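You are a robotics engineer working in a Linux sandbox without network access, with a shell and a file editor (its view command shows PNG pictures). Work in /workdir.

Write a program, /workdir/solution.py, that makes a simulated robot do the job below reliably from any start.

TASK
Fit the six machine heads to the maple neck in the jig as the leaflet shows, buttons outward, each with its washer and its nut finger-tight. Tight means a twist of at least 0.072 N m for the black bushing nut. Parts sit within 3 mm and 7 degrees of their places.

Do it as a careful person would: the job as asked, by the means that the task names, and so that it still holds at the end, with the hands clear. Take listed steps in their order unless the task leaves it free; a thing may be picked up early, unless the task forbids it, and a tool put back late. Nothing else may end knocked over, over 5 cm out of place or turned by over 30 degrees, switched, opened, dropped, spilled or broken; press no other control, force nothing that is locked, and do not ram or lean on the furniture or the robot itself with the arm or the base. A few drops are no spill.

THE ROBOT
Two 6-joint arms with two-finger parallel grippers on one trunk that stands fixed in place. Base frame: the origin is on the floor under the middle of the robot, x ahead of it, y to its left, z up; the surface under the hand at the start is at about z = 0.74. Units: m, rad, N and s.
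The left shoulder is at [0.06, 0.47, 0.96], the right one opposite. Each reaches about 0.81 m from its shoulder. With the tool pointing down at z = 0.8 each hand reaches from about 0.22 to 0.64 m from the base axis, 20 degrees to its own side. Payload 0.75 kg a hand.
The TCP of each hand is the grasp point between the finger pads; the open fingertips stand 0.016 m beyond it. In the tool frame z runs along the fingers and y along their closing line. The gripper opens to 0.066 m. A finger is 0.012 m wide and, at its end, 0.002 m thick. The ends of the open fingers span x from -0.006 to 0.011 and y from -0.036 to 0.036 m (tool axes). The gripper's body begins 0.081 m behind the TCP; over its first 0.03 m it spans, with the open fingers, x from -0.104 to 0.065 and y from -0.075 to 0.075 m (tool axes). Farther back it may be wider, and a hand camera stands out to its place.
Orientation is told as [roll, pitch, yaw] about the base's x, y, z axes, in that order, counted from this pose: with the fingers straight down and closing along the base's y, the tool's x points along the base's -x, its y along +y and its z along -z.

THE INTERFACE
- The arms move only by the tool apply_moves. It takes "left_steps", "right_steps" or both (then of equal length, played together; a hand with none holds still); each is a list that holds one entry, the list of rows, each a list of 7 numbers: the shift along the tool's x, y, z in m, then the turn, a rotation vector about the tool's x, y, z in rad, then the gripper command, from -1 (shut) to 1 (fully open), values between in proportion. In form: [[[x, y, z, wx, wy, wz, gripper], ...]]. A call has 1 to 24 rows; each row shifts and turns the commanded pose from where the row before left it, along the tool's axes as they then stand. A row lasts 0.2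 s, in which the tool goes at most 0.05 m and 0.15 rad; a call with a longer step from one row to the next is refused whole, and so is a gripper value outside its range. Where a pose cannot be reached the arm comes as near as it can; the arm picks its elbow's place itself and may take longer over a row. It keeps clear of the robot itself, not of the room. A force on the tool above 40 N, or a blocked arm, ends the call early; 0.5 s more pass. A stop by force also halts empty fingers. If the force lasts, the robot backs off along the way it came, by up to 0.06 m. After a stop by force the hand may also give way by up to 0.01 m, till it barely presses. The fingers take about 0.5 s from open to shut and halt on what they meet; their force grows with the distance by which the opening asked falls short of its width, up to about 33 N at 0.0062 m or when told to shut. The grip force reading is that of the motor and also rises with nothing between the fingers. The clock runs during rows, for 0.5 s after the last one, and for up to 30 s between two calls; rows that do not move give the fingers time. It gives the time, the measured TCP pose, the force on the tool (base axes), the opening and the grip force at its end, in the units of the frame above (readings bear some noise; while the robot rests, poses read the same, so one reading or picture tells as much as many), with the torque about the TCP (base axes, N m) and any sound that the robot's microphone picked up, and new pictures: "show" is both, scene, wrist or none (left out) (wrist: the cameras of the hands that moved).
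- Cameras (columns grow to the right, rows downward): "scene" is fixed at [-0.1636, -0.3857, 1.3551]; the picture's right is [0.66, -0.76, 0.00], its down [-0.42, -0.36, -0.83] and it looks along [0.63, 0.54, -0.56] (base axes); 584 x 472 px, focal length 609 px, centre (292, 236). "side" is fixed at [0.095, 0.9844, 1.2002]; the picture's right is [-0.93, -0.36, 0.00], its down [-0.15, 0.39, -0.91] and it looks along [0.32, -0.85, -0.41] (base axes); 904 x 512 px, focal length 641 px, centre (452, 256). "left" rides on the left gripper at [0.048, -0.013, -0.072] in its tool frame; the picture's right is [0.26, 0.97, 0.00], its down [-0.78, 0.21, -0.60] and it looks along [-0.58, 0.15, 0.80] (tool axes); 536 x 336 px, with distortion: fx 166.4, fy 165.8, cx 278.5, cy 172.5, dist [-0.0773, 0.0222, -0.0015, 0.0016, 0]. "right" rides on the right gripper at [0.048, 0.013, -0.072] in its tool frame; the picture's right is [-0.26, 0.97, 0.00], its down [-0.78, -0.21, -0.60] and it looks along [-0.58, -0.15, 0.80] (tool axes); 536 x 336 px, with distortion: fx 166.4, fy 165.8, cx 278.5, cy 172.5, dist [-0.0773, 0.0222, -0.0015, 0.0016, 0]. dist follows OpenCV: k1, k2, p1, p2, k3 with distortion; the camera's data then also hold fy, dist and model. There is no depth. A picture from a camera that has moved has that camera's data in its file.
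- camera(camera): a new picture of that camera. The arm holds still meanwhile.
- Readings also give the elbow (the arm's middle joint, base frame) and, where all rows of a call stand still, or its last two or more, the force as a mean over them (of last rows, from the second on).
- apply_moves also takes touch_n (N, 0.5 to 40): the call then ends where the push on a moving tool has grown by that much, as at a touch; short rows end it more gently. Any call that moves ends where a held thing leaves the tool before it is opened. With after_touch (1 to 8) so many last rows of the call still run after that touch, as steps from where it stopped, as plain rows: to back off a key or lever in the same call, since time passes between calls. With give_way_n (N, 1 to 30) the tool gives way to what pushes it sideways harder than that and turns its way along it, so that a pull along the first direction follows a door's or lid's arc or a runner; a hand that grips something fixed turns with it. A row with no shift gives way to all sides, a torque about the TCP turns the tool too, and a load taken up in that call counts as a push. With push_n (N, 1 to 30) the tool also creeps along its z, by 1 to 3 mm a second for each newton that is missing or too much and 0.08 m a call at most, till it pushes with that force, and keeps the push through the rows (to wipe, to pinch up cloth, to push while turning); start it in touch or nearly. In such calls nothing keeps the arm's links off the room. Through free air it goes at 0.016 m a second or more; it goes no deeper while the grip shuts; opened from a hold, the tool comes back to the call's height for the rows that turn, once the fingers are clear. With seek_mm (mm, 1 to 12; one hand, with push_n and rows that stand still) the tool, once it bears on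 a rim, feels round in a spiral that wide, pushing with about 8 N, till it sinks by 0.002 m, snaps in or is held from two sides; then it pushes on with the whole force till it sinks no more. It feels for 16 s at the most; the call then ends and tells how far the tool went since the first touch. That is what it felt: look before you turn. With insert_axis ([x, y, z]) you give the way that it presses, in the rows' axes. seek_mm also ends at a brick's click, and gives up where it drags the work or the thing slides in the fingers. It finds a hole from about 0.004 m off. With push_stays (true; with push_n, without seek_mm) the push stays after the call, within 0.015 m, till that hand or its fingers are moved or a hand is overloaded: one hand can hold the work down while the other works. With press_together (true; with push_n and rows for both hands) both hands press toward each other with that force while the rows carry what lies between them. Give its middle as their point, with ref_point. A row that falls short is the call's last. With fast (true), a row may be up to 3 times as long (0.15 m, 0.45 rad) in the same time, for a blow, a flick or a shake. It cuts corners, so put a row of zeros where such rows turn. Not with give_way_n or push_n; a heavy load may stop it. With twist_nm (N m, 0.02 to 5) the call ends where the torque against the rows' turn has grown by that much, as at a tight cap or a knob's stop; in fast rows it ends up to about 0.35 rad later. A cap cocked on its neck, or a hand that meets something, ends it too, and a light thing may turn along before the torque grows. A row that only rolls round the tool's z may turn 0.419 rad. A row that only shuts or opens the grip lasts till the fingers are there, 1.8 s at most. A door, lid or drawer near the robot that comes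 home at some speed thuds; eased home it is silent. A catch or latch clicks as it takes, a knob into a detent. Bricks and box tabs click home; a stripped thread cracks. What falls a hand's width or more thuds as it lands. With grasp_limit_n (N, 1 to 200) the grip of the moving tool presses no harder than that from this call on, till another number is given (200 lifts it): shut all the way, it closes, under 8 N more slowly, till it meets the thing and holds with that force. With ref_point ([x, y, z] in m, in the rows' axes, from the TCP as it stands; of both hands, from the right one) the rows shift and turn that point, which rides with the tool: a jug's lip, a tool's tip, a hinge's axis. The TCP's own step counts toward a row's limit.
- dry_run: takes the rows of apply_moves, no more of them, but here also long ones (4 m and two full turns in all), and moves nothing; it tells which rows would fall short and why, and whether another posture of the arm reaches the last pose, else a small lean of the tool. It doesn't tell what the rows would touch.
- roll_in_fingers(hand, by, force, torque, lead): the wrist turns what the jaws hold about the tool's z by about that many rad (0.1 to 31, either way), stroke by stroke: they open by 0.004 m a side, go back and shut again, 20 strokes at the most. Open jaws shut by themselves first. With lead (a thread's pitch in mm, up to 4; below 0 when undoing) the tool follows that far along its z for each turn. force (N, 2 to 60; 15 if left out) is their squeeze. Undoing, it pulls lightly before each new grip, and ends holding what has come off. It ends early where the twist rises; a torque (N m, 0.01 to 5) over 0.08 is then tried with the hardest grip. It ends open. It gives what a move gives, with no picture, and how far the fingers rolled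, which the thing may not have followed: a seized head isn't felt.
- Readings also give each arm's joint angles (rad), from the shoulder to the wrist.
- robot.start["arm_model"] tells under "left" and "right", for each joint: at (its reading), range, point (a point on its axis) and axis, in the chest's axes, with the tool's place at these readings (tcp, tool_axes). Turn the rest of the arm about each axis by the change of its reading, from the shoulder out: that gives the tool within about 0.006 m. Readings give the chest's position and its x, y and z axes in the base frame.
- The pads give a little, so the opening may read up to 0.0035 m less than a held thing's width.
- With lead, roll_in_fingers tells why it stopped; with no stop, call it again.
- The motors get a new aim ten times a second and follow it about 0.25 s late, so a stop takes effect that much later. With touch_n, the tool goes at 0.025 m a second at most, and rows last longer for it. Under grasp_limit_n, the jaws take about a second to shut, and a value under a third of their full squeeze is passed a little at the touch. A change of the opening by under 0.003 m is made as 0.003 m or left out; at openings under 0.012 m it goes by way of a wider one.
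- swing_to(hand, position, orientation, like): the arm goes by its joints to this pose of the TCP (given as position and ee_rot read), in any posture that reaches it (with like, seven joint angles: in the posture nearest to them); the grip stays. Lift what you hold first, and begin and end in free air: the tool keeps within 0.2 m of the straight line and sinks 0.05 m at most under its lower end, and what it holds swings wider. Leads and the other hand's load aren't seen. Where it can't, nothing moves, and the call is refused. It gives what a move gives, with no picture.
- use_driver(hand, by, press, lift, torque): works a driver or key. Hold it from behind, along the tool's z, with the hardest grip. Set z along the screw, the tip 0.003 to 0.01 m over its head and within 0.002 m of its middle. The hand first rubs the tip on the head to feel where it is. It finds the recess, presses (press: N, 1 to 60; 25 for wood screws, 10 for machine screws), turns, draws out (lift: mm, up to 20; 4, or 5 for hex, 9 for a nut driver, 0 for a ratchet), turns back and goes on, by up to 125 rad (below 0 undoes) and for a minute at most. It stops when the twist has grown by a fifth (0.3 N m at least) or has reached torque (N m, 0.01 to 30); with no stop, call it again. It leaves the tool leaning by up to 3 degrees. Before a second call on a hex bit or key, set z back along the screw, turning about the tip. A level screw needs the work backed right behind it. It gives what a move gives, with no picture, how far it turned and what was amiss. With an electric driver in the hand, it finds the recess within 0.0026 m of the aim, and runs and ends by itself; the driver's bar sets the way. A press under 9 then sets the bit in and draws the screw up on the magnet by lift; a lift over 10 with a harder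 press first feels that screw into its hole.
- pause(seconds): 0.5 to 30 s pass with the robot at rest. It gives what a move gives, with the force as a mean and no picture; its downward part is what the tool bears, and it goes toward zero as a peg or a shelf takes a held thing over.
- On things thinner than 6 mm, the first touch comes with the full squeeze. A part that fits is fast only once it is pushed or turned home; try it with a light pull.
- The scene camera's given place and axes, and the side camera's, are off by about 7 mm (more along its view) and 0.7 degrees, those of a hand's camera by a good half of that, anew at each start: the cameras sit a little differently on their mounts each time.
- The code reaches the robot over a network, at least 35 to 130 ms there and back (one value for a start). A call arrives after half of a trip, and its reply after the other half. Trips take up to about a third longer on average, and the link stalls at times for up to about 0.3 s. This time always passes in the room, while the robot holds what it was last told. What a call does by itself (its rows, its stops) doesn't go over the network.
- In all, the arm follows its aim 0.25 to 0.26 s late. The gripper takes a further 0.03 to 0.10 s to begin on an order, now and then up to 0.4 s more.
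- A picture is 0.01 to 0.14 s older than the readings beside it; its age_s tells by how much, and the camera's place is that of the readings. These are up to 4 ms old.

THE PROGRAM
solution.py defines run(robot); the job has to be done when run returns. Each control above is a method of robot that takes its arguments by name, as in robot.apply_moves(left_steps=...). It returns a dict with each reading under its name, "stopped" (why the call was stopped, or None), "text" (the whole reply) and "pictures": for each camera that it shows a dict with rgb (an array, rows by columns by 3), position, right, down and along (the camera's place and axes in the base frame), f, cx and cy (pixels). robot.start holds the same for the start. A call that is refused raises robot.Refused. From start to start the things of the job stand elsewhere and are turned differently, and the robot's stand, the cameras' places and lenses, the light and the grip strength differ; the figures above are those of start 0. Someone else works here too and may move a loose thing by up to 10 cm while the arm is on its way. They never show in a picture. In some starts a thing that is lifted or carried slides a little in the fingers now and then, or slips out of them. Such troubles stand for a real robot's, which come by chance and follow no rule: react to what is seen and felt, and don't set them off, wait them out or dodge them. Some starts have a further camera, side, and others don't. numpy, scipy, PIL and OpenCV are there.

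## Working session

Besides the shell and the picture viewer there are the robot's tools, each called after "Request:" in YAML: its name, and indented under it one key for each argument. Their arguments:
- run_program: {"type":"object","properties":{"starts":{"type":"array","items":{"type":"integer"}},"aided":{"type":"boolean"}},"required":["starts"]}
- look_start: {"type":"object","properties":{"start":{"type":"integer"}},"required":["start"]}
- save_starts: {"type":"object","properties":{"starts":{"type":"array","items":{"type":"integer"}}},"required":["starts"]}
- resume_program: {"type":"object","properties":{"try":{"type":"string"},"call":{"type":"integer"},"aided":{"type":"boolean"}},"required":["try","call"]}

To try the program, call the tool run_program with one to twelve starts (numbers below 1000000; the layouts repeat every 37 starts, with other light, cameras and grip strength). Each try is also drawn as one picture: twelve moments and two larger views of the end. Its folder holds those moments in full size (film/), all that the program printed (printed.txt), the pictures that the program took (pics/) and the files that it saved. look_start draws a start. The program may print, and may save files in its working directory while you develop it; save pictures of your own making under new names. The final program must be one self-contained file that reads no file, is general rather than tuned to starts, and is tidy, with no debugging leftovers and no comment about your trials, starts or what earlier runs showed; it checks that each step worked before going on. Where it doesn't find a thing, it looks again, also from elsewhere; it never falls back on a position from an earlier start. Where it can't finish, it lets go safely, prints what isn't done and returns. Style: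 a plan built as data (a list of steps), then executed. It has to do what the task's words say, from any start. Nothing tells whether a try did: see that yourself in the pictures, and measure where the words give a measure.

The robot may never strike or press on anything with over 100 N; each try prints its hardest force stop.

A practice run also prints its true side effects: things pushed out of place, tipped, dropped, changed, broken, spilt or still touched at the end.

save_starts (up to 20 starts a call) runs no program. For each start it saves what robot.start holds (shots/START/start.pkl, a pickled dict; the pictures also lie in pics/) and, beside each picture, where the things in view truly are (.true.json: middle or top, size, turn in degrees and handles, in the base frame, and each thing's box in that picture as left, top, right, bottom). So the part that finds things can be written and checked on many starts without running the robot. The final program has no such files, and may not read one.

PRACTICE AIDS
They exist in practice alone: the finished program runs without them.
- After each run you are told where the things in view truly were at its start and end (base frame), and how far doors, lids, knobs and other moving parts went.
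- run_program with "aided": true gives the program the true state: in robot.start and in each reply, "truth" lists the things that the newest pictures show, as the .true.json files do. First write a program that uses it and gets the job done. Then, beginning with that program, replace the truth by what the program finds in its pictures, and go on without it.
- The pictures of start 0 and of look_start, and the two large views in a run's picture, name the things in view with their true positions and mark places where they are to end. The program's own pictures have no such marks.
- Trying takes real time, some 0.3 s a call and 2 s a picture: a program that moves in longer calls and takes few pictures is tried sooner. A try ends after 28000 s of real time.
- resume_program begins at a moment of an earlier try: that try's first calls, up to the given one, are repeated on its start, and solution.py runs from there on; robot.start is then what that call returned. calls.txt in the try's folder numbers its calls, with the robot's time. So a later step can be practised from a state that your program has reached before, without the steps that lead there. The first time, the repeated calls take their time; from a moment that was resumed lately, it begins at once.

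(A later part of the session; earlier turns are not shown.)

```bash
cd /workdir; cat src/a_base.py src/b_arm.py
```

```text
"""Fit six machine heads, the neck, six washers and six nuts in the jig.

Lengths are in metres and angles in radians. Places are given in the jig's frame: its origin lies on the
bench under the middle of the white plate, x points away from the robot, y toward the heel rest, z up.
"""
import functools
import itertools
from collections import Counter, namedtuple
from dataclasses import dataclass

import cv2
import numpy as np
from scipy.ndimage import gaussian_filter1d, map_coordinates

MM = 1e-3
DEG = np.pi / 180
UP = np.array([0.0, 0.0, 1.0])
BENCH_Z = 0.74


class Setback(Exception):
    """A step did not work out; it may be tried again."""


# ---------------------------------------------------------------------------------------------- geometry

def rot(vector):
    return cv2.Rodrigues(np.asarray(vector, float))[0]


def rotvec(matrix):
    skew = np.array([matrix[2, 1] - matrix[1, 2], matrix[0, 2] - matrix[2, 0], matrix[1, 0] - matrix[0, 1]]) / 2
    sine, cosine = np.linalg.norm(skew), (np.trace(matrix) - 1) / 2
    if cosine < -0.99:
        return cv2.Rodrigues(np.ascontiguousarray(matrix))[0].ravel()
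    return skew if sine < 1e-12 else skew * np.arctan2(sine, cosine) / sine


def rot_y(angle):
    c, s = np.cos(angle), np.sin(angle)
    return np.array([[c, 0, s], [0, 1.0, 0], [-s, 0, c]])


def rot_z(angle):
    c, s = np.cos(angle), np.sin(angle)
    return np.array([[c, -s, 0], [s, c, 0], [0, 0, 1.0]])


def frame(place=(0, 0, 0), axes=None):
    pose = np.eye(4)
    pose[:3, 3] = place
    if axes is not None:
        pose[:3, :3] = axes
    return pose


def inverse(pose):
    return frame(-pose[:3, :3].T @ pose[:3, 3], pose[:3, :3].T)


def apply(pose, points):
    return np.asarray(points, float) @ pose[:3, :3].T + pose[:3, 3]


def twist(six):
    return frame(six[:3], rot(six[3:6]))


def untwist(pose):
    return np.r_[pose[:3, 3], rotvec(pose[:3, :3])]


def shifted(pose, by):
    return frame(pose[:3, 3] + by, pose[:3, :3])


def between(a, b, share):
    turn = rotvec(a[:3, :3].T @ b[:3, :3])
    return frame(a[:3, 3] + share * (b[:3, 3] - a[:3, 3]), a[:3, :3] @ rot(share * turn))


def wrap(angle, period=2 * np.pi):
    return (angle + period / 2) % period - period / 2


def unit(vector):
    return vector / np.linalg.norm(vector, axis=-1, keepdims=True)


def heading_of(vector):
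    return np.arctan2(vector[1], vector[0])


def along(heading):
    return np.array([np.cos(heading), np.sin(heading), 0.0])


def spiral(radius, turns=3):
    """Level offsets that wind outward to `radius`, eight to a turn."""
    return np.array([radius * (0.1 + 0.9 * share) * along(2 * np.pi * turns * share) for share in np.linspace(0, 1, 8 * turns)])


FINGERS_DOWN = np.diag([-1.0, 1.0, -1.0])


def hand_axes(heading, tilt=0.0):
    """Tool axes with a level closing line and the fingers leaning by `tilt` toward `heading`."""
    return rot_z(heading) @ rot_y(-tilt) @ FINGERS_DOWN


# -------------------------------------------------------------------------------------------------- arms

JOINTS = [0, 1, 3, 4, 5, 6]
UPPER_ARM, FOREARM, WRIST_TO_TCP = np.array([0.05955, 0.0, 0.3]), 0.3, 0.1997
TCP_TO_TIPS = frame([3.3 * MM, 0, 15.7 * MM])
FULL_OPENING = 0.066
LOWEST = np.array([-3.0, -1.7, 0.33, -2.9, -1.75, -2.98])
HIGHEST = np.array([3.0, 1.195, 2.9, 2.9, 2.12, 2.98])
NOTICED = np.array([1.0, 2.0, 2.5, 2.0, 2.0, 2.0]) * 1e-3      # joint steps below this count as standing still
STIFFNESS = np.array([165.0, 165.0, 165.0, 40.0, 40.0, 40.0])  # N m per rad of lead
SHOULDER = np.arange(6) == 1
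BENT = 0.62                                                    # with a straighter elbow, readings may be millimetres off


def wrist_reach(q):
    return abs(0.306 * np.sin(q[1] + 0.196) + FOREARM * np.sin(q[1] + q[2]))


class Arm:
    """One arm: its kinematics, its calibration and closed-loop moves of the point between its fingertips."""

    def __init__(self, robot, side):
        self.robot, self.side = robot, side
        mirror = 1.0 if side == "left" else -1.0
        self.signs = np.array([-mirror, 1, 1, -mirror, 1, -mirror])
        self.shoulder = np.array(robot.start["arm_model"][side]["point"][1]) + robot.start["chest position"]
        view, right = unit(np.array([-0.5765, 0.1532 * mirror, 0.8026])), np.array([0.2568 * mirror, 0.9665, 0])
        right = unit(right - view * (right @ view))
        self.mount = frame([0.048, -0.013 * mirror, -0.072], np.array([right, np.cross(view, right), view]).T)
        self.errors = np.zeros(18)                  # joint zeros, camera mount, shoulder
        self.base = frame([0, 0, -BENCH_Z])         # from the robot's base frame to the jig's
        self.opening, self.load = FULL_OPENING, 0.0
        self.read(robot.start)
        self.lead = self.dead_band(self.q)[0]       # how far the motors' aim is ahead of the readings

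    # Kinematics of the readings, in the robot's base frame.

    def forward(self, q, jacobian=False):
        q = q * self.signs
        waist = rot_z(q[0])
        elbow = self.shoulder + waist @ rot_y(q[1]) @ UPPER_ARM
        forearm = waist @ rot_y(q[1] + q[2])
        wrist = elbow + forearm[:, 2] * FOREARM
        rolled = forearm @ rot_z(q[3])
        axes = rolled @ rot_y(q[4]) @ rot_z(q[5])
        tcp = wrist + axes[:, 2] * WRIST_TO_TCP
        if not jacobian:
            return frame(tcp, axes)
        pins = np.array([UP, waist[:, 1], waist[:, 1], forearm[:, 2], rolled[:, 1], axes[:, 2]]) * self.signs[:, None]
        levers = tcp - np.array([self.shoulder, self.shoulder, elbow, wrist, wrist, wrist])
        return np.vstack([np.cross(pins, levers).T, pins.T])

    def backward(self, tcp):
        wrist = tcp[:3, 3] - tcp[:3, 2] * WRIST_TO_TCP - self.shoulder
        upper, crook = np.linalg.norm(UPPER_ARM), np.arctan2(UPPER_ARM[0], UPPER_ARM[2])
        cosine = (wrist @ wrist - upper ** 2 - FOREARM ** 2) / (2 * upper * FOREARM)
        if abs(cosine) > 1:
            return None
        bend, waist = np.arccos(cosine), heading_of(wrist)
        lift = (np.arctan2(np.hypot(*wrist[:2]), wrist[2]) - crook
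                - np.arctan2(FOREARM * np.sin(bend), upper + FOREARM * cosine))
        rest = (rot_z(waist) @ rot_y(lift + bend + crook)).T @ tcp[:3, :3]
        return self.signs * [waist, lift, bend + crook, np.arctan2(rest[1, 2], rest[0, 2]),
                             np.arccos(np.clip(rest[2, 2], -1, 1)), np.arctan2(rest[2, 1], -rest[2, 0])]

    def read(self, reply):
        self.reply = reply
        roll, pitch, yaw = reply[self.side + "_ee_rot"]
        axes = rot_z(yaw) @ rot_y(pitch) @ rot([roll, 0, 0]) @ FINGERS_DOWN
        q = np.array(reply[self.side + "_joint angles"])[JOINTS]
        rough = self.forward(q)
        miss = np.r_[reply[self.side + "_position"] - rough[:3, 3], rotvec(axes @ rough[:3, :3].T)]
        weights = np.array([10, 10, 10, 1, 1, 1.0])
        system = np.vstack([self.forward(q, True) * weights[:, None], np.eye(6)])
        self.q = q + np.linalg.lstsq(system, np.r_[miss * weights, np.zeros(6)], rcond=None)[0]
        self.width = reply[self.side + "_gripper_width"]

    # Calibrated poses, in the jig's frame.

    def footing(self, errors):
        return frame(self.shoulder) @ twist(errors[12:]) @ frame(-self.shoulder)

    def camera_pose(self, q, errors, base):
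        return base @ self.footing(errors) @ self.forward(q + errors[:6]) @ self.mount @ twist(errors[6:12])

    def pose_at(self, q):
        return self.base @ self.footing(self.errors) @ self.forward(q + self.errors[:6]) @ TCP_TO_TIPS

    @property
    def pose(self):
        return self.pose_at(self.q)

    @property
    def root(self):
        return apply(self.base, self.shoulder)

    def solve(self, pose, slack=0.0):
        """The joint readings that put the fingertips at `pose`, or None where it is out of reach."""
        q = self.backward(inverse(self.base @ self.footing(self.errors)) @ pose @ inverse(TCP_TO_TIPS))
        if q is None:
            return None
        q = wrap(q - self.errors[:6])
        fits = (q >= LOWEST - slack).all() and (q <= HIGHEST + slack).all() and q[4] > 0.12 - slack
        return q if fits else None

    def joints_for(self, pose):
        q = self.solve(pose, slack=0.025)
        if q is None:
            raise Setback(f"the {self.side} hand does not reach {np.round(pose[:3, 3], 3)}")
        return q

    # Moves.

    def dead_band(self, q):
        """The middle and the half width of the range of leads in which friction holds each joint still."""
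        reach, load = wrist_reach(q), self.load
        return (np.array([0, -44 * reach - 2.0 * load, -6 - 0.9 * load, 0, -4, 0]) * 1e-3,
                np.array([2.4, 2.5 + 25 * reach + 0.7 * load, 5.5, 2.6, 3.5, 2.4]) * 1e-3)

    def efforts(self):
        """The torques of the first three motors beyond the arm's own weight, from the force reading."""
        slopes, lever = self.forward(self.q, True), -WRIST_TO_TCP * self.forward(self.q)[:3, 2]
        force = self.reply.get(self.side + "_mean force") if not self.reply.get("stopped") else None
        return (slopes[:3].T + np.cross(slopes[3:].T, lever))[:3] @ (force or self.reply[self.side + "_ft_force"])

    def rows(self, aims):
        grip = 2 * self.opening / FULL_OPENING - 1
        poses = [self.forward(q) for q in [self.q + self.lead, *aims]]
        return [[*map(float, untwist(inverse(a) @ b)), float(grip)] for a, b in zip(poses, poses[1:])]

    def took(self, reply, aim, free):
        """Take in a reply. In free air the joints' dead bands tell how far the aim can be from the readings."""
        before = self.q
        self.read(reply)
        self.lead = aim - self.q
        (droop, friction), moved = self.dead_band(self.q), self.q - before
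        if reply["stopped"]:
            self.lead = droop - np.r_[self.efforts() / STIFFNESS[:3], 0, 0, 0] + self.load * np.array([0, 2.0, 0.9, 0, 0, 0]) * 1e-3
        elif free:
            sliding = np.abs(moved) > 3 * NOTICED
            self.lead += 0.4 * sliding * (droop + friction * np.sign(moved) - self.lead)
            self.lead = np.clip(self.lead, droop - friction - 0.008, droop + friction + 0.008)

    def play(self, aims, free=True, look=False, **options):
        """Send the motors through `aims`, one a row."""
        aims = list(aims)
        while aims:
            batch, aims = aims[:24], aims[24:]
            show = {"show": "wrist"} if look and not aims else {}
            reply = self.robot.apply_moves(**{self.side + "_steps": [self.rows(batch)]}, **show, **options)
            self.took(reply, batch[-1], free)
            if reply["stopped"]:
                break
        return self.reply["stopped"]

    def line(self, goals, stride, start=None):
        """Joint readings along straight lines through the fingertip poses `goals`."""
        path = [self.q if start is None else start]
        for goal in goals:
            first, start, last = path[-1], self.pose_at(path[-1]), self.joints_for(goal)
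            step = untwist(inverse(start) @ goal)
            count = int(np.ceil(max(np.linalg.norm(step[:3]) / stride, np.linalg.norm(step[3:]) / 0.1, 1e-3)))
            for share in np.arange(1, count + 1) / count:
                q = self.solve(between(start, goal, share), slack=0.025)
                path.append(first + share * (last - first) if q is None else q)
        return path[1:]

    def arc(self, end, height):
        """Joint readings on the joints' direct way to `end`, kept above `height`."""
        lever, path = np.abs(end - self.q), []
        count = int(np.ceil(max(lever @ [0.6, 0.5, 0.3, 0.15, 0.15, 0] / 0.045, lever[3:].sum() / 0.13, 1e-3)))
        for q in np.linspace(self.q, end, count + 1)[1:]:
            pose = self.pose_at(q)
            raised = self.solve(shifted(pose, max(0.0, height - pose[2, 3]) * UP))
            path.append(q if raised is None or np.abs(raised - q).max() > 0.8 else raised)
        return path

    def aims_along(self, path, anchor, force=0.0):
        """Aims that lead from the joint readings `anchor` through `path`, each pushed ahead by the friction to be met.

        With a `force`, the shoulder bears down with it while the other joints are braced to stay on the path.
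        """
        droop, friction = self.dead_band(anchor)
        aims, push = [], 1.0 * SHOULDER if force else np.clip((self.q + self.lead - anchor - droop) / friction, -1, 1)
        for q in path:
            moving, (droop, friction) = np.abs(q - anchor) > NOTICED, self.dead_band(q)
            push, anchor = np.where(moving, np.sign(q - anchor), push), np.where(moving, q, anchor)
            aims.append(q + droop + push * friction + self.bracing(q, force))
        return aims

    def bracing(self, q, force):
        return -force * self.forward(q, True)[2] / STIFFNESS if force else 0.0

    def in_rows(self, aims):
        """Keep aims within the joints' ranges and split steps that are too long for one row."""
        rows, last = [], self.q + self.lead
        for aim in aims:
            aim = np.clip(aim, LOWEST - 0.06, HIGHEST + 0.025)
            step = untwist(inverse(self.forward(last)) @ self.forward(aim))
            count = int(max(np.linalg.norm(step[:3]) / 0.045, np.linalg.norm(step[3:]) / 0.135)) + 1
            rows += list(np.linspace(last, aim, count + 1)[1:])
            last = aim
        return rows

    def follow(self, path, rest=0, anchor=None, force=0.0, **options):
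        """Go through the joint readings `path`; a downward `force` lasts up to its end."""
        aims = self.aims_along(path, self.q if anchor is None else anchor, force)
        return self.play(self.in_rows(aims + [aims[-1] - self.bracing(path[-1], force)] * max(rest, int(force > 0))), **options)

    def press(self, force, toward=None, **options):
        """Bear down with `force`, and keep it up; in free air the hand sinks by some millimetres."""
        aims = self.aims_along([self.q] if toward is None else self.line([toward], 0.002), self.q, force)
        return self.play(self.in_rows(aims + aims[-1:]), free=False, **options)

    def move(self, *goals, stride=0.03, **options):
        return self.follow(self.line(goals, stride), **options)

    def hold(self, rows=1, **options):
        return self.play([self.q + self.lead] * rows, **options)

    def settle(self, goal, across=0.6 * MM, height=2.0 * MM, turn=1.0 * DEG, tries=10):
        """Close in on `goal` until the readings say that the fingertips are there."""
        target = self.joints_for(goal)
        for _ in range(tries):
            pose = self.pose
            miss, askew = goal[:3, 3] - pose[:3, 3], rotvec(goal[:3, :3] @ pose[:3, :3].T)
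            if np.hypot(*miss[:2]) < across and abs(miss[2]) < height and np.linalg.norm(askew) < turn:
                return True
            step = self.fewest_joints(target - self.q, across, height, turn)
            droop, friction = self.dead_band(self.q)
            aim = self.q + np.where(step != 0, step + droop + friction * np.sign(step),
                                    np.clip(self.lead, droop - 0.5 * friction, droop + 0.5 * friction))
            stuck = self.q
            self.play(self.in_rows([aim]))
            refused = (step != 0) & ((self.q - stuck) * np.sign(step) < 0.3 * np.abs(step))
            self.lead -= refused * np.sign(step) * 0.3 * friction
        return False

    def fewest_joints(self, miss, across, height, turn):
        """The joint step that best makes up for the joint error `miss`, counting each joint that moves as a risk."""
        weights = 1 / np.array([across, across, height, turn, turn, turn])
        effect = self.forward(self.q, True) * weights[:, None]
        wanted, scatter = effect @ miss, np.sum((effect * NOTICED) ** 2, axis=0)
        options = []
        for used in itertools.product((False, True), repeat=6):
            used, step = np.array(used), np.zeros(6)
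            if used.any():
                part = effect[:, used]
                step[used] = np.linalg.solve(part.T @ part + 200 * np.eye(used.sum()), part.T @ wanted)
                options.append((np.sum((wanted - effect @ step) ** 2) + 0.3 * scatter[used].sum(), step))
        return min(options, key=lambda option: option[0])[1]

    def swoop(self, goal, above, below):
        """From `above` the pose `goal` to `below` it by the shoulder alone, the other joints being lined up first."""
        target = self.joints_for(goal)
        lever = SHOULDER / self.forward(target, True)[2, 1]
        self.move(self.pose_at(target + above * lever), stride=0.004)
        for _ in range(6):
            if self.settle(self.pose_at(np.where(SHOULDER, self.q, target)), 0.5 * MM, 1.2 * MM, 1.5 * DEG, tries=1):
                break
        droop, friction = self.dead_band(self.q)
        still = self.q + np.clip(self.lead, droop - 0.3 * friction, droop + 0.3 * friction)
        self.play([np.where(SHOULDER, q + droop + friction, still) for q in np.linspace(self.q, target - below * lever, 5)[1:]], free=False)

    def stir(self, goal, point, offsets, force=0.0):
        """Bear toward `goal` and slide `point` through level `offsets`, with the two joints of the stiff shoulder held still."""
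        target = self.joints_for(goal)
        slopes = self.forward(target, True)
        slopes[:3] += np.cross(slopes[3:].T, point - apply(goal, -TCP_TO_TIPS[:3, 3])).T
        effect = (slopes / np.array([MM, MM, MM, 0.1, 0.1, 0.02])[:, None])[:, 2:]
        wanted = np.c_[offsets @ self.base[:3, :3] / MM, np.zeros((len(offsets), 3))]
        steps = np.linalg.solve(effect.T @ effect + 20 * np.eye(4), effect.T @ wanted.T).T
        self.follow([target + np.r_[0, 0, step] for step in steps], free=False, anchor=target, force=force)

    def grip(self, opening, force=None, **options):
        self.opening = opening
        if force:
            options["grasp_limit_n"] = force
        self.hold(free=False, **options)
        return self.width

    def look(self):
        """A picture from the hand's camera, taken at rest."""
        self.hold(2, free=False, look=True)
        return self.seen()

    def seen(self):
        return View(self.reply["pictures"][self.side], self)
```

```bash
cd /workdir; cat src/g_job.py
```

```text
# ------------------------------------------------------------------------------------ finding and carrying

SEATS = [frame(pocket - np.sign(pocket[0]) * np.array([2 * MM, 0, 0]) + POCKET_FLOOR * UP, rot_z(0.0 if pocket[0] > 0 else np.pi))
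         for pocket in POCKETS]
POSTS = [seat[:3, 3] * [1, 1, 0] for seat in SEATS]
NECK_HOME = frame(REST_TOP * UP)
MISSEATED = [frame(4 * MM * UP, rot_z(yaw)) for yaw in np.arange(-20, 21, 5) * DEG] + [
    frame(2 * MM * UP + 1.5 * MM * along(way), rot(-lean * along(way + np.pi / 2))) for way in np.arange(8) * np.pi / 4 for lean in (0.15, 0.25)]
SURVEY = [(-0.13, 0.6), (-0.13, 0.44), (0.05, 0.4), (-0.13, 0.28), (0.05, 0.18), (-0.13, 0.12), (-0.13, -0.02), (-0.13, -0.14), (0.06, -0.12)]
BENCH_X, BENCH_Y = np.arange(-0.25, 0.17, 1.25 * MM), np.arange(-0.23, 0.69, 1.25 * MM)
SPOTS = [np.array([x, y, 0.0]) for x in (-0.13, -0.115, -0.1) for y in np.arange(-0.15, 0.4, 0.015)]
RELAY_PRICE, KERB_X = 3.0, -0.1
TOUCH, PUSH = 3.0, 4.5      # N
TURNING_HEIGHT, NUT_OPENING, TIGHTENING_GRIP, LEAD = 43 * MM, 23 * MM, 27, MM / (2 * np.pi)
START_STEPS, STROKE_STEPS = (2, 4, 8, 12), (2, 4, 6, 8, 16, 24)


def blocks_of(part):
    return [apply(part.pose, piece.corners) for piece in part.kind.pieces if not piece.hole]


def footprint(kind, pose):
    return np.vstack(blocks_of(Part(kind, pose))) * [1, 1, 0]


def apart(a, b):
    return np.hypot(*(a - b)[:2])


def tilt_index(pose):
    return np.abs(TILTS - np.arccos(min(1.0, -pose[2, 2]))).argmin()


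class Job(Cell):
    """What is known of the parts, and the steps that fit them."""

    def __init__(self, robot):
        super().__init__(robot)
        self.loose, self.fitted, self.neck = [], {}, None
        self.hand = None            # the arm that holds a small part, the part and its pose in the fingers
        self.trail = []             # the way that the hand has come with the neck
        self.misses = []            # the places and headings of grips that failed
        self.taken_spots = []       # spots that looked free and were not
        self.doubts = 0             # above zero while the heads in the plate need another look
        self.counts = Counter()

    def count(self, *what):
        """How often `what` has come up, this time included."""
        self.counts[what] += 1
        return self.counts[what]

    def ground(self, *without, more=()):
        trunk = apply(self.arms[0].base, slab(-0.1, 0.175, -0.7, 0.7, 0.84))
        parts = [part for part in [*self.loose, *self.fitted.values(), self.neck, *more] if part and part not in without]
        return Ground(FIXTURES + [trunk] + [block for part in parts for block in blocks_of(part)])

    def lacking(self, kind):
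        return len(POSTS) - sum(part.kind is kind for part in [*self.loose, *self.fitted.values()])

    def loose_in(self, views, ys, keen=True):
        def disproved(part):
            return part.quality < 0.92 and sum(apart(part.place, place) < 0.012 for place, _ in self.misses) > 1

        seen = find_parts(views, BENCH_X, ys, self.ground(*self.loose, *self.fitted.values()), keen)
        return [part for part in seen if not disproved(part) and all(apart(part.place, done.place) > 0.011 for done in self.fitted.values())]

    def note(self, parts):
        """Keep the best sightings, and no more of a kind than there can be."""
        self.loose = []
        for part in distinct(parts):
            self.loose += [part] * (self.lacking(part.kind) > 0)

    def survey(self, kinds=(HEAD, WASHER, NUT)):
        """Look over the bench, and again from elsewhere while parts of these kinds are lacking."""
        views, self.views, self.loose = self.views, [], []
        aside = 0.3 * (self.count("survey") % 3 - 1)
        for shift, swing in ((0.0, 0.0), (0.07, 0.6), (-0.04, -0.6)):
            views += [self.look_at([x, y + shift, 0], swing=swing + aside) for x, y in SURVEY + [(0.0, 0.0)] * bool(self.fitted)]
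            if self.neck is None:
                self.find_neck(views)
            self.note(self.loose_in(views, BENCH_Y, keen=swing != 0 or bool(self.fitted)) + self.loose)
            log('survey', [self.lacking(kind) for kind in (HEAD, WASHER, NUT)], [(p.kind.name[-4:], mm(p.place), round(p.quality, 2), 'leans' * int(p.leans)) for p in self.loose if p.quality < 0.9 or p.leans or p.floor])
            dump_views(views)
            if all(self.lacking(kind) <= 0 for kind in kinds):
                return

    def look_round(self, place):
        """Look again at the bench round `place`, and take what is seen there for what was known."""
        views = [self.look_at(np.clip(place * [1, 1, 0] + [0, y, 0], [-0.13, -0.14, 0], [0.06, 0.6, 0])) for y in (-0.06, 0.06)]
        seen = self.loose_in(views, BENCH_Y[np.abs(BENCH_Y - place[1]) < 0.2])
        self.note(seen + [part for part in self.loose if apart(part.place, place) > 0.05 and not any(covers(other, part.place) for other in seen)])
        log('looked round', mm(place), [self.lacking(kind) for kind in (HEAD, WASHER, NUT)], [(p.kind.name[-4:], mm(p.place), round(p.quality, 2), 'leans' * int(p.leans)) for p in seen if apart(p.place, place) < 0.12])

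    def free_spots(self, kind, ground, count=6):
        """Clear places on the bench that both hands reach well."""
        room = np.vstack([prism(ring(radius), 0) for radius in (0, 8, 15, 22 if kind is HEAD else 18)])
        spots = sorted(SPOTS, key=lambda spot: max(np.linalg.norm(spot - arm.root) for arm in self.arms) + 0.05 * min(ground.crowding(spot + room), 99))
        chosen = []
        for spot in spots:
            if all(apart(spot, other) > 0.028 for other in chosen) and all(apart(spot, other) > 0.04 for other in self.taken_spots):
                chosen.append(spot)
        return chosen[:count]

    def ways_to_take(self, parts):
        """The costs of all grips, by arm and part; those that have failed before cost more."""
        taking = {(arm, part): taking_costs(arm, part, ground) for part in parts for ground in [self.ground(part)] for arm in self.arms}
        for ((_, part), costs), (place, heading) in itertools.product(taking.items(), self.misses):
            costs += (apart(part.place, place) < 0.012) * (1.0 + 2.0 * (np.abs(wrap(HEADINGS - heading)) < 25 * DEG))
        return taking

    def relays(self, kind, taking, target=None, leaving=None):
        """Carries to free spots, with the cost of getting the part from there to `target` counted in."""
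        ground = self.ground()
        for spot in self.free_spots(kind, ground):
            there = {arm: grip_costs(arm, kind, spot, ground) for arm in self.arms}
            for yaw in HEADINGS[::2] if kind is HEAD else [0.0]:
                laid = Part(kind, frame(spot, rot_z(yaw)))
                onward = cheapest([best_carry(arm, laid, there[arm], target, leaving[arm]) for arm in self.arms]).cost if leaving else 0.0
                first = cheapest([best_carry(arm, part, costs, laid.pose, there[arm]) for (arm, part), costs in taking.items()])
                yield first._replace(cost=first.cost + onward + RELAY_PRICE + ground.crowding(footprint(kind, laid.pose)))

    def plan_carry(self, kind, target, leaving):
        """The best way to get a loose part to `target`; it may first lead to a spot where the part is handed over or turned."""
        if not any(part.kind is kind for part in self.loose) and self.count("search", len(self.fitted)) <= 3:
            self.survey([kind])
        parts = [part for part in self.loose if part.kind is kind]
        taking = self.ways_to_take([part for part in parts if part.floor > RAIL_TOP + 2 * MM] or parts)
        options = [Carry(np.inf, *[None] * 6)]
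        options += [best_carry(arm, part, costs, target, leaving[arm]) for (arm, part), costs in taking.items()
                    if not part.leans and not (kind is HEAD and part.floor > 0)]
        if taking and cheapest(options).cost > RELAY_PRICE + min(costs.min() for costs in leaving.values()) + 1.0:
            options += self.relays(kind, taking, target, leaving)
        carry = cheapest(options)
        if carry.cost == np.inf:
            self.loose = [part for part in self.loose if part.kind is not kind]
            raise Setback(f"no {kind.name} is found within reach")
        return carry

    def fetch(self, kind, target, leaving):
        """Pick up a part that is to go to the pose `target`; gives the axes that the part is to have there."""
        for _ in range(4):
            carry = self.plan_carry(kind, target, leaving)
            goal = self.pick_up(carry)
            if np.array_equal(carry.target, target[:3, 3]):
                return goal[:3, :3]
            self.lay_down(goal)
        raise Setback(f"the {kind.name} does not come within reach")

    def make_room(self):
        """Move parts that the filled jig would shut in to free spots."""
        heads, neck = [Part(HEAD, seat) for seat in SEATS], Part(NECK, NECK_HOME)
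        for part in [part for part in self.loose if part.place[0] > KERB_X]:
            later = self.ground(part, more=heads) if part.kind is HEAD else self.ground(part, self.neck, more=heads + [neck])
            if min(taking_costs(arm, part, later).min() for arm in self.arms) > 2.0:
                carry = cheapest(self.relays(part.kind, self.ways_to_take([part])))
                if carry.cost < np.inf:
                    self.lay_down(self.pick_up(carry))

    def relocate(self, part, view, radius=7 * MM):
        model = HEAD_ON_PLATE if part.kind is HEAD and part.floor > 0 else part.kind
        score, pose = seek(view, Part(model, part.pose), radius, (-0.1, 0.0, 0.1) if model.period else (0.0,))
        found = fit_part([view], Part(model, pose), ON_BENCH * [1, 1, 0.2, 1, 1, 1])
        log('  hover', mm(found.place - part.place), round(score, 2), round(found.quality, 2), tru(view.arm, part.kind.name, part.place))
        if found.quality < 0.5:
            self.misses.append((part.place.copy(), hand_heading(view.tips)))
            self.look_round(part.place)
            raise Setback(f"the {part.kind.name} is not where it was")
        part.pose, part.quality = found.pose, found.quality

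    def touch_down(self, arm, goal, start=0.0, look=False):
        """Lower the fingertips toward `goal`, from `start` above it, until they come no lower; they keep bearing down."""
        arm.move(shifted(goal, start * UP), stride=0.002, free=False)
        for _ in range(20):
            before = arm.pose[2, 3] - goal[2, 3]
            arm.press(TOUCH, shifted(goal, before * UP) if before > 3 * MM else None, look=look)
            log('  touch', mm(arm.pose[:3, 3] - goal[:3, 3]), np.round(arm.efforts(), 1))
            if arm.pose[2, 3] - goal[2, 3] > before - 0.6 * MM or before < -5 * MM:
                return

    def pick_up(self, carry):
        """Grip and lift the part; gives the pose that it is to have at the carry's target."""
        arm, part, yaw = carry.arm, carry.part, carry.part.yaw
        kind, grip = part.kind, GRIPS[part.kind.name]
        log('carry', kind.name, round(carry.cost, 1), arm.side, round(carry.tilt / DEG), round(carry.heading / DEG), round(wrap(carry.turn) / DEG), mm(part.place), mm(carry.target))
        if not part.leans and kind is not HEAD:
            part.pose = frame(foothold(part), rot_z(yaw))

        def goal():
            heading = carry.heading + (wrap(part.yaw - yaw) if kind is HEAD else wrap(part.yaw - carry.heading, kind.period) if kind is NUT else 0)
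            return grip_pose(kind, apply(part.pose, grip.lowest * UP) - grip.lowest * UP if kind is HEAD else foothold(part), heading, carry.tilt)

        arm.opening = grip.opening
        self.relocate(part, self.snap(arm, shifted(goal(), (HOVER + 8 * MM * (kind is HEAD)) * UP)))
        for height in (HOVER - 8 * MM, 10 * MM, 4 * MM):
            arm.move(shifted(goal(), height * UP), stride=0.005)
        if kind is HEAD:
            arm.move(goal(), stride=0.002, free=False)
        else:
            self.stand_astride(arm, part, goal)
        held = inverse(arm.pose) @ (frame(part.place * [1, 1, 0] + part.floor * UP, rot_z(part.yaw)) if kind is not HEAD else part.pose)
        width = arm.grip(0.0, force=grip.force)
        log('  gripped', mm(width), mm(held[:3, 3]), mm((inverse(arm.pose) @ part.pose)[:3, 3]))
        if abs(width - grip.width) > 2 * MM:
            arm.grip(grip.opening)
            self.misses.append((part.place.copy(), carry.heading))
            self.look_round(part.place)
            raise Setback(f"the fingers missed the {kind.name}")
        self.loose.remove(part)
        self.hand = (arm, part, frame(held[:3, 3] * [1, 0, 1], held[:3, :3]))
        if kind is HEAD and part.floor == 0:
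            arm.move(shifted(arm.pose, 15 * MM * UP), stride=0.005, rest=3, look=True)
            self.insist(arm.seen())
        return frame(carry.target, rot_z(carry.turn + (yaw if kind is HEAD else part.yaw + wrap(carry.heading - hand_heading(arm.pose)))))

    def stand_astride(self, arm, part, goal):
        """Set the fingertips down on both sides of a flat part; `goal` gives their pose for the part as it is last seen."""
        for attempt in range(3):
            if attempt:
                arm.move(shifted(goal(), 5 * MM * UP), stride=0.003)
            arm.settle(shifted(goal(), 4 * MM * UP), across=1.0 * MM, height=2.5 * MM, turn=2 * DEG, tries=3)
            self.touch_down(arm, goal(), look=True)
            view = arm.seen()
            found = fit_part([view], part, ON_BENCH * [0.25, 0.25, 0.2, 1, 1, 0.2], (2, 1.5, 1), finger_blocks(view))
            log('  near', mm(found.place - part.place), round(found.quality, 2))
            if found.quality > 0.6:
                part.pose = found.pose
            miss = (inverse(goal()) @ arm.pose)[:3, 3]
            if abs(miss[0]) < 1.6 * MM * -goal()[2, 2] and abs(miss[1]) < 2.5 * MM and arm.pose[2, 3] < goal()[2, 3] + 1.5 * MM:
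                return

    def check_grip(self):
        arm, part, _ = self.hand
        if arm.width < GRIPS[part.kind.name].width - 3.6 * MM:
            raise Setback(f"the {part.kind.name} slipped out of the fingers")

    def inspect(self, view):
        """Tells whether the view shows the held part well; if so, takes its pose in the fingers from there."""
        self.check_grip()
        arm, part, held = self.hand
        best = in_fingers(view, part.kind, held)
        log('  in hand', mm(rot_z(-hand_heading(view.tips)) @ (best.pose - view.tips @ held)[:3, 3]), np.round(rotvec(view.tips[:3, :3].T @ best.pose[:3, :3] @ held[:3, :3].T) / DEG), round(best.quality, 2), mm(arm.width), mm(best.place), tru(arm, part.kind.name, best.place))
        if best.quality > 0.52:
            seen = inverse(view.tips) @ best.pose
            self.hand = (arm, part, frame(seen[:3, 3], held[:3, :3]) if part.kind is WASHER else seen)
        return best.quality > 0.52

    def insist(self, view):
        """Have the held part taken afresh if it does not show well; where that does not help, the light is at fault."""
        if not self.inspect(view) and self.count("slid", len(self.fitted)) % 3:
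            raise Setback(f"the {self.hand[1].kind.name} does not sit well in the fingers")

    def holding_at(self, pose, rise=0.0):
        """The fingertips' pose that has the held part `rise` above `pose`."""
        return shifted(pose @ inverse(self.hand[2]), rise * UP)

    def carried(self):
        return self.hand[0].pose @ self.hand[2]

    def headroom(self, goal):
        """The least height at which the held part goes to the fingertip pose `goal`. Flat parts go low, as they roll if they fall far."""
        (arm, part, _), ground = self.hand, self.ground()
        for height in (0.032, 0.05, 0.078) if part.kind is not HEAD else ():
            way = arm.arc(arm.joints_for(self.within_reach(arm, shifted(goal, (height - goal[2, 3]) * UP))), height)
            way = np.linspace([arm.q, *way[:-1]], way, 4).reshape(-1, 6)
            poses = [shifted(pose, (max(height, pose[2, 3]) - 0.014 - pose[2, 3]) * UP) for pose in map(arm.pose_at, way)]
            if not any(ground.crowding(apply(pose, hand_points(0.02))) for pose in poses):
                return height
        return TRAVEL_HEIGHT

    def bring(self, pose):
        """Carry the held part to `pose`; gives a view of it there."""
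        goal = self.holding_at(pose)
        view = self.snap(self.hand[0], goal, height=self.headroom(goal))
        self.check_grip()
        return view

    def let_go(self, pose):
        self.check_grip()
        (arm, part, _), self.hand = self.hand, None
        arm.grip(GRIPS[part.kind.name].opening)
        return Part(part.kind, pose, 1.0)

    def lay_down(self, pose, wary=True):
        """Set the held part on the bench; where it may hang lower than known, the hand feels its way down."""
        arm, part, _ = self.hand
        sure = self.inspect(self.bring(shifted(pose, (0.04 if part.kind is HEAD else 0.02) * UP)))
        clear = 0.03 if part.kind is HEAD and not sure else 6 * MM
        arm.move(self.holding_at(pose, clear + 2 * MM), stride=0.005)
        self.touch_down(arm, self.holding_at(pose), clear - 4 * MM)
        arm.follow([arm.q], free=False)
        if wary and self.carried()[2, 3] > 4 * MM:
            self.taken_spots.append(pose[:3, 3])
            raise Setback(f"the {part.kind.name} does not come down on the bench")
        sure &= self.carried()[2, 3] < 2.5 * MM
        self.loose.append(self.let_go(frame(self.carried()[:3, 3] * [1, 1, 0], rot_z(heading_of(self.carried()[:, 0])))))
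        self.rise(arm, 0.075)
        if not sure:
            self.look_round(pose[:3, 3])

    def put_aside(self):
        """Lay the held part on a free spot."""
        def cost(pose):
            hand = self.holding_at(pose)
            crowding = ground.crowding(footprint(part.kind, pose)) + ground.crowding(apply(hand, hand_points(grip.opening, grip.width)))
            return strain(arm, hand) + min(crowding, 20)

        (arm, part, _), ground = self.hand, self.ground()
        grip = GRIPS[part.kind.name]
        self.lay_down(min((frame(spot, rot_z(yaw)) for spot in self.free_spots(part.kind, ground) for yaw in HEADINGS), key=cost), wary=False)

    def recover(self):
        """After a setback: put down what is held, and look for what has fallen."""
        if self.trail:
            self.take_neck_back()
        if self.hand and self.hand[0].width > 3 * MM:
            self.put_aside()
        if self.hand:
            (arm, part, _), self.hand = self.hand, None
            place = arm.pose[:3, 3]
            log('LOST', part.kind.name, mm(place), tru(arm, part.kind.name, place))
            self.doubts += part.kind is HEAD
            arm.grip(GRIPS[part.kind.name].opening)
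            self.look_round(place)

    def stand_clear(self):
        for arm in sorted(self.arms, key=lambda arm: -arm.pose[2, 3]):
            arm.grip(max(arm.opening, NUT_OPENING))
            self.park(arm)

    # Machine heads.

    def sight_seat(self, seat, view):
        """See that the held head has not slid; gives the seat where the arm's readings have it."""
        arm, _, held = self.hand
        seat = shifted(seat, apply(inverse(self.register(view)), seat[:3, 3]) - seat[:3, 3])
        seen = fit_part([view], Part(HEAD_ON_PLATE, view.tips @ held), np.r_[[0.4 * MM] * 3, [0.01] * 3], (2, 1.5, 1), hidden_by=finger_blocks(view))
        log('  at seat', mm(seat[:3, 3]), round(seen.quality, 2), mm((inverse(view.tips) @ seen.pose - held)[:3, 3]), mm(arm.width), tru(arm, 'head', seen.place))
        if seen.quality < 0.25:
            raise Setback("the machine head has slid in the fingers")
        return seat

    def lower_head(self, seat):
        """Work the held head into its pocket, down to the floor."""
        def sunk():
            log('   ', mm(untwist(inverse(seat) @ self.carried()) * [1, 1, 1, .0573, .0573, .0573]), np.round(arm.efforts(), 1), tru(arm, 'head', seat[:3, 3]))
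            return self.carried()[2, 3] < seat[2, 3] + 1.3 * MM

        arm = self.hand[0]
        for radius, turn in ((2.0 * MM, 0.0), (2.0 * MM, 1.5 * DEG), (3.0 * MM, -1.5 * DEG)):
            aim = seat @ frame(axes=rot_z(turn))
            arm.move(self.holding_at(aim, 7.5 * MM), stride=0.004)
            arm.settle(self.holding_at(aim, 6.5 * MM), across=0.4 * MM, height=1.5 * MM, turn=0.7 * DEG)
            sunk()
            arm.move(self.holding_at(aim, -0.5 * MM), stride=0.0015, free=False)
            if sunk():
                return
            drift = np.clip((self.carried() - aim)[:3, 3] * [1, 1, 0], -2.5 * MM, 2.5 * MM)
            arm.stir(self.holding_at(aim, -0.5 * MM), aim[:3, 3], spiral(radius) - drift)
            sunk()
            arm.move(self.holding_at(aim, -1.5 * MM), stride=0.002, free=False)
            if sunk():
                return
        raise Setback("the machine head does not go into its pocket")

    def check_heads(self):
        """Look at the plate with both hands; a head that is not down in its pocket counts as loose again."""
        swing = 0.5 * ((self.doubts % 3) - 1)
        views = [self.look_at(PLATE_TOP * UP, 0.17, swing, arm) for arm in sorted(self.arms, key=lambda arm: arm in self.parked)]
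        for view in views:
            self.register(view)

        def shows(model, seat):
            others = [block for head in self.fitted.values() if head.pose is not seat for block in blocks_of(head)]
            quality = fit_part(views, Part(model, seat), np.r_[0.4 * MM, 0.4 * MM, 0.1 * MM, 0.003, 0.003, 0.02], (2, 1.5, 1), hidden_by=others).quality
            log('  shows', model.name, mm(seat[:2, 3]), round(quality, 2), tru(views[-1].arm, 'head', seat[:3, 3] * [1.7, 1, 3])) if quality < 0.85 else 0
            return quality > 0.63

        amiss = [key for key, head in self.fitted.items() if not shows(HEAD_IN_POCKET, head.pose)]
        for key in amiss:
            seat = self.fitted[key].pose
            head = best_of([(views, Part(HEAD_ON_PLATE, seat @ way)) for way in MISSEATED], np.r_[2 * MM, 2 * MM, MM, 0.04, 0.04, 0.1], 6 * MM)
            log('  amiss', key, mm(untwist(inverse(seat) @ head.pose)), round(head.quality, 2))
            if head.quality > SURE and (head.place[2] > POCKET_FLOOR + MM or head.pose[2, 2] < np.cos(4 * DEG)):
                del self.fitted[key]
                self.loose.append(Part(HEAD, head.pose, head.quality, head.place[2]))
            elif shows(EMPTY_POCKET, seat):
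                del self.fitted[key]
                self.look_round(seat[:3, 3])
        self.doubts = (self.doubts + 1) * bool(amiss)
        if amiss:
            raise Setback("a machine head does not sit in its pocket")

    def seat_head(self, rank):
        """The pockets are filled from the farthest to the nearest, so that no hand has to reach over a post."""
        index = sorted(range(len(SEATS)), key=lambda k: -np.linalg.norm(POSTS[k] - self.nearer(POSTS[k]).root))[rank]
        if (HEAD.name, index) not in self.fitted:
            seat, ground = SEATS[index], self.ground(*[part for part in self.loose if part.floor > RAIL_TOP + 2 * MM])
            self.fetch(HEAD, seat, {arm: grip_costs(arm, HEAD, seat[:3, 3], ground) for arm in self.arms})
            self.lower_head(self.sight_seat(seat, self.bring(shifted(seat, 0.032 * UP))))
            self.fitted[HEAD.name, index], self.doubts = self.let_go(seat), 1
        if self.doubts:
            self.check_heads()
```

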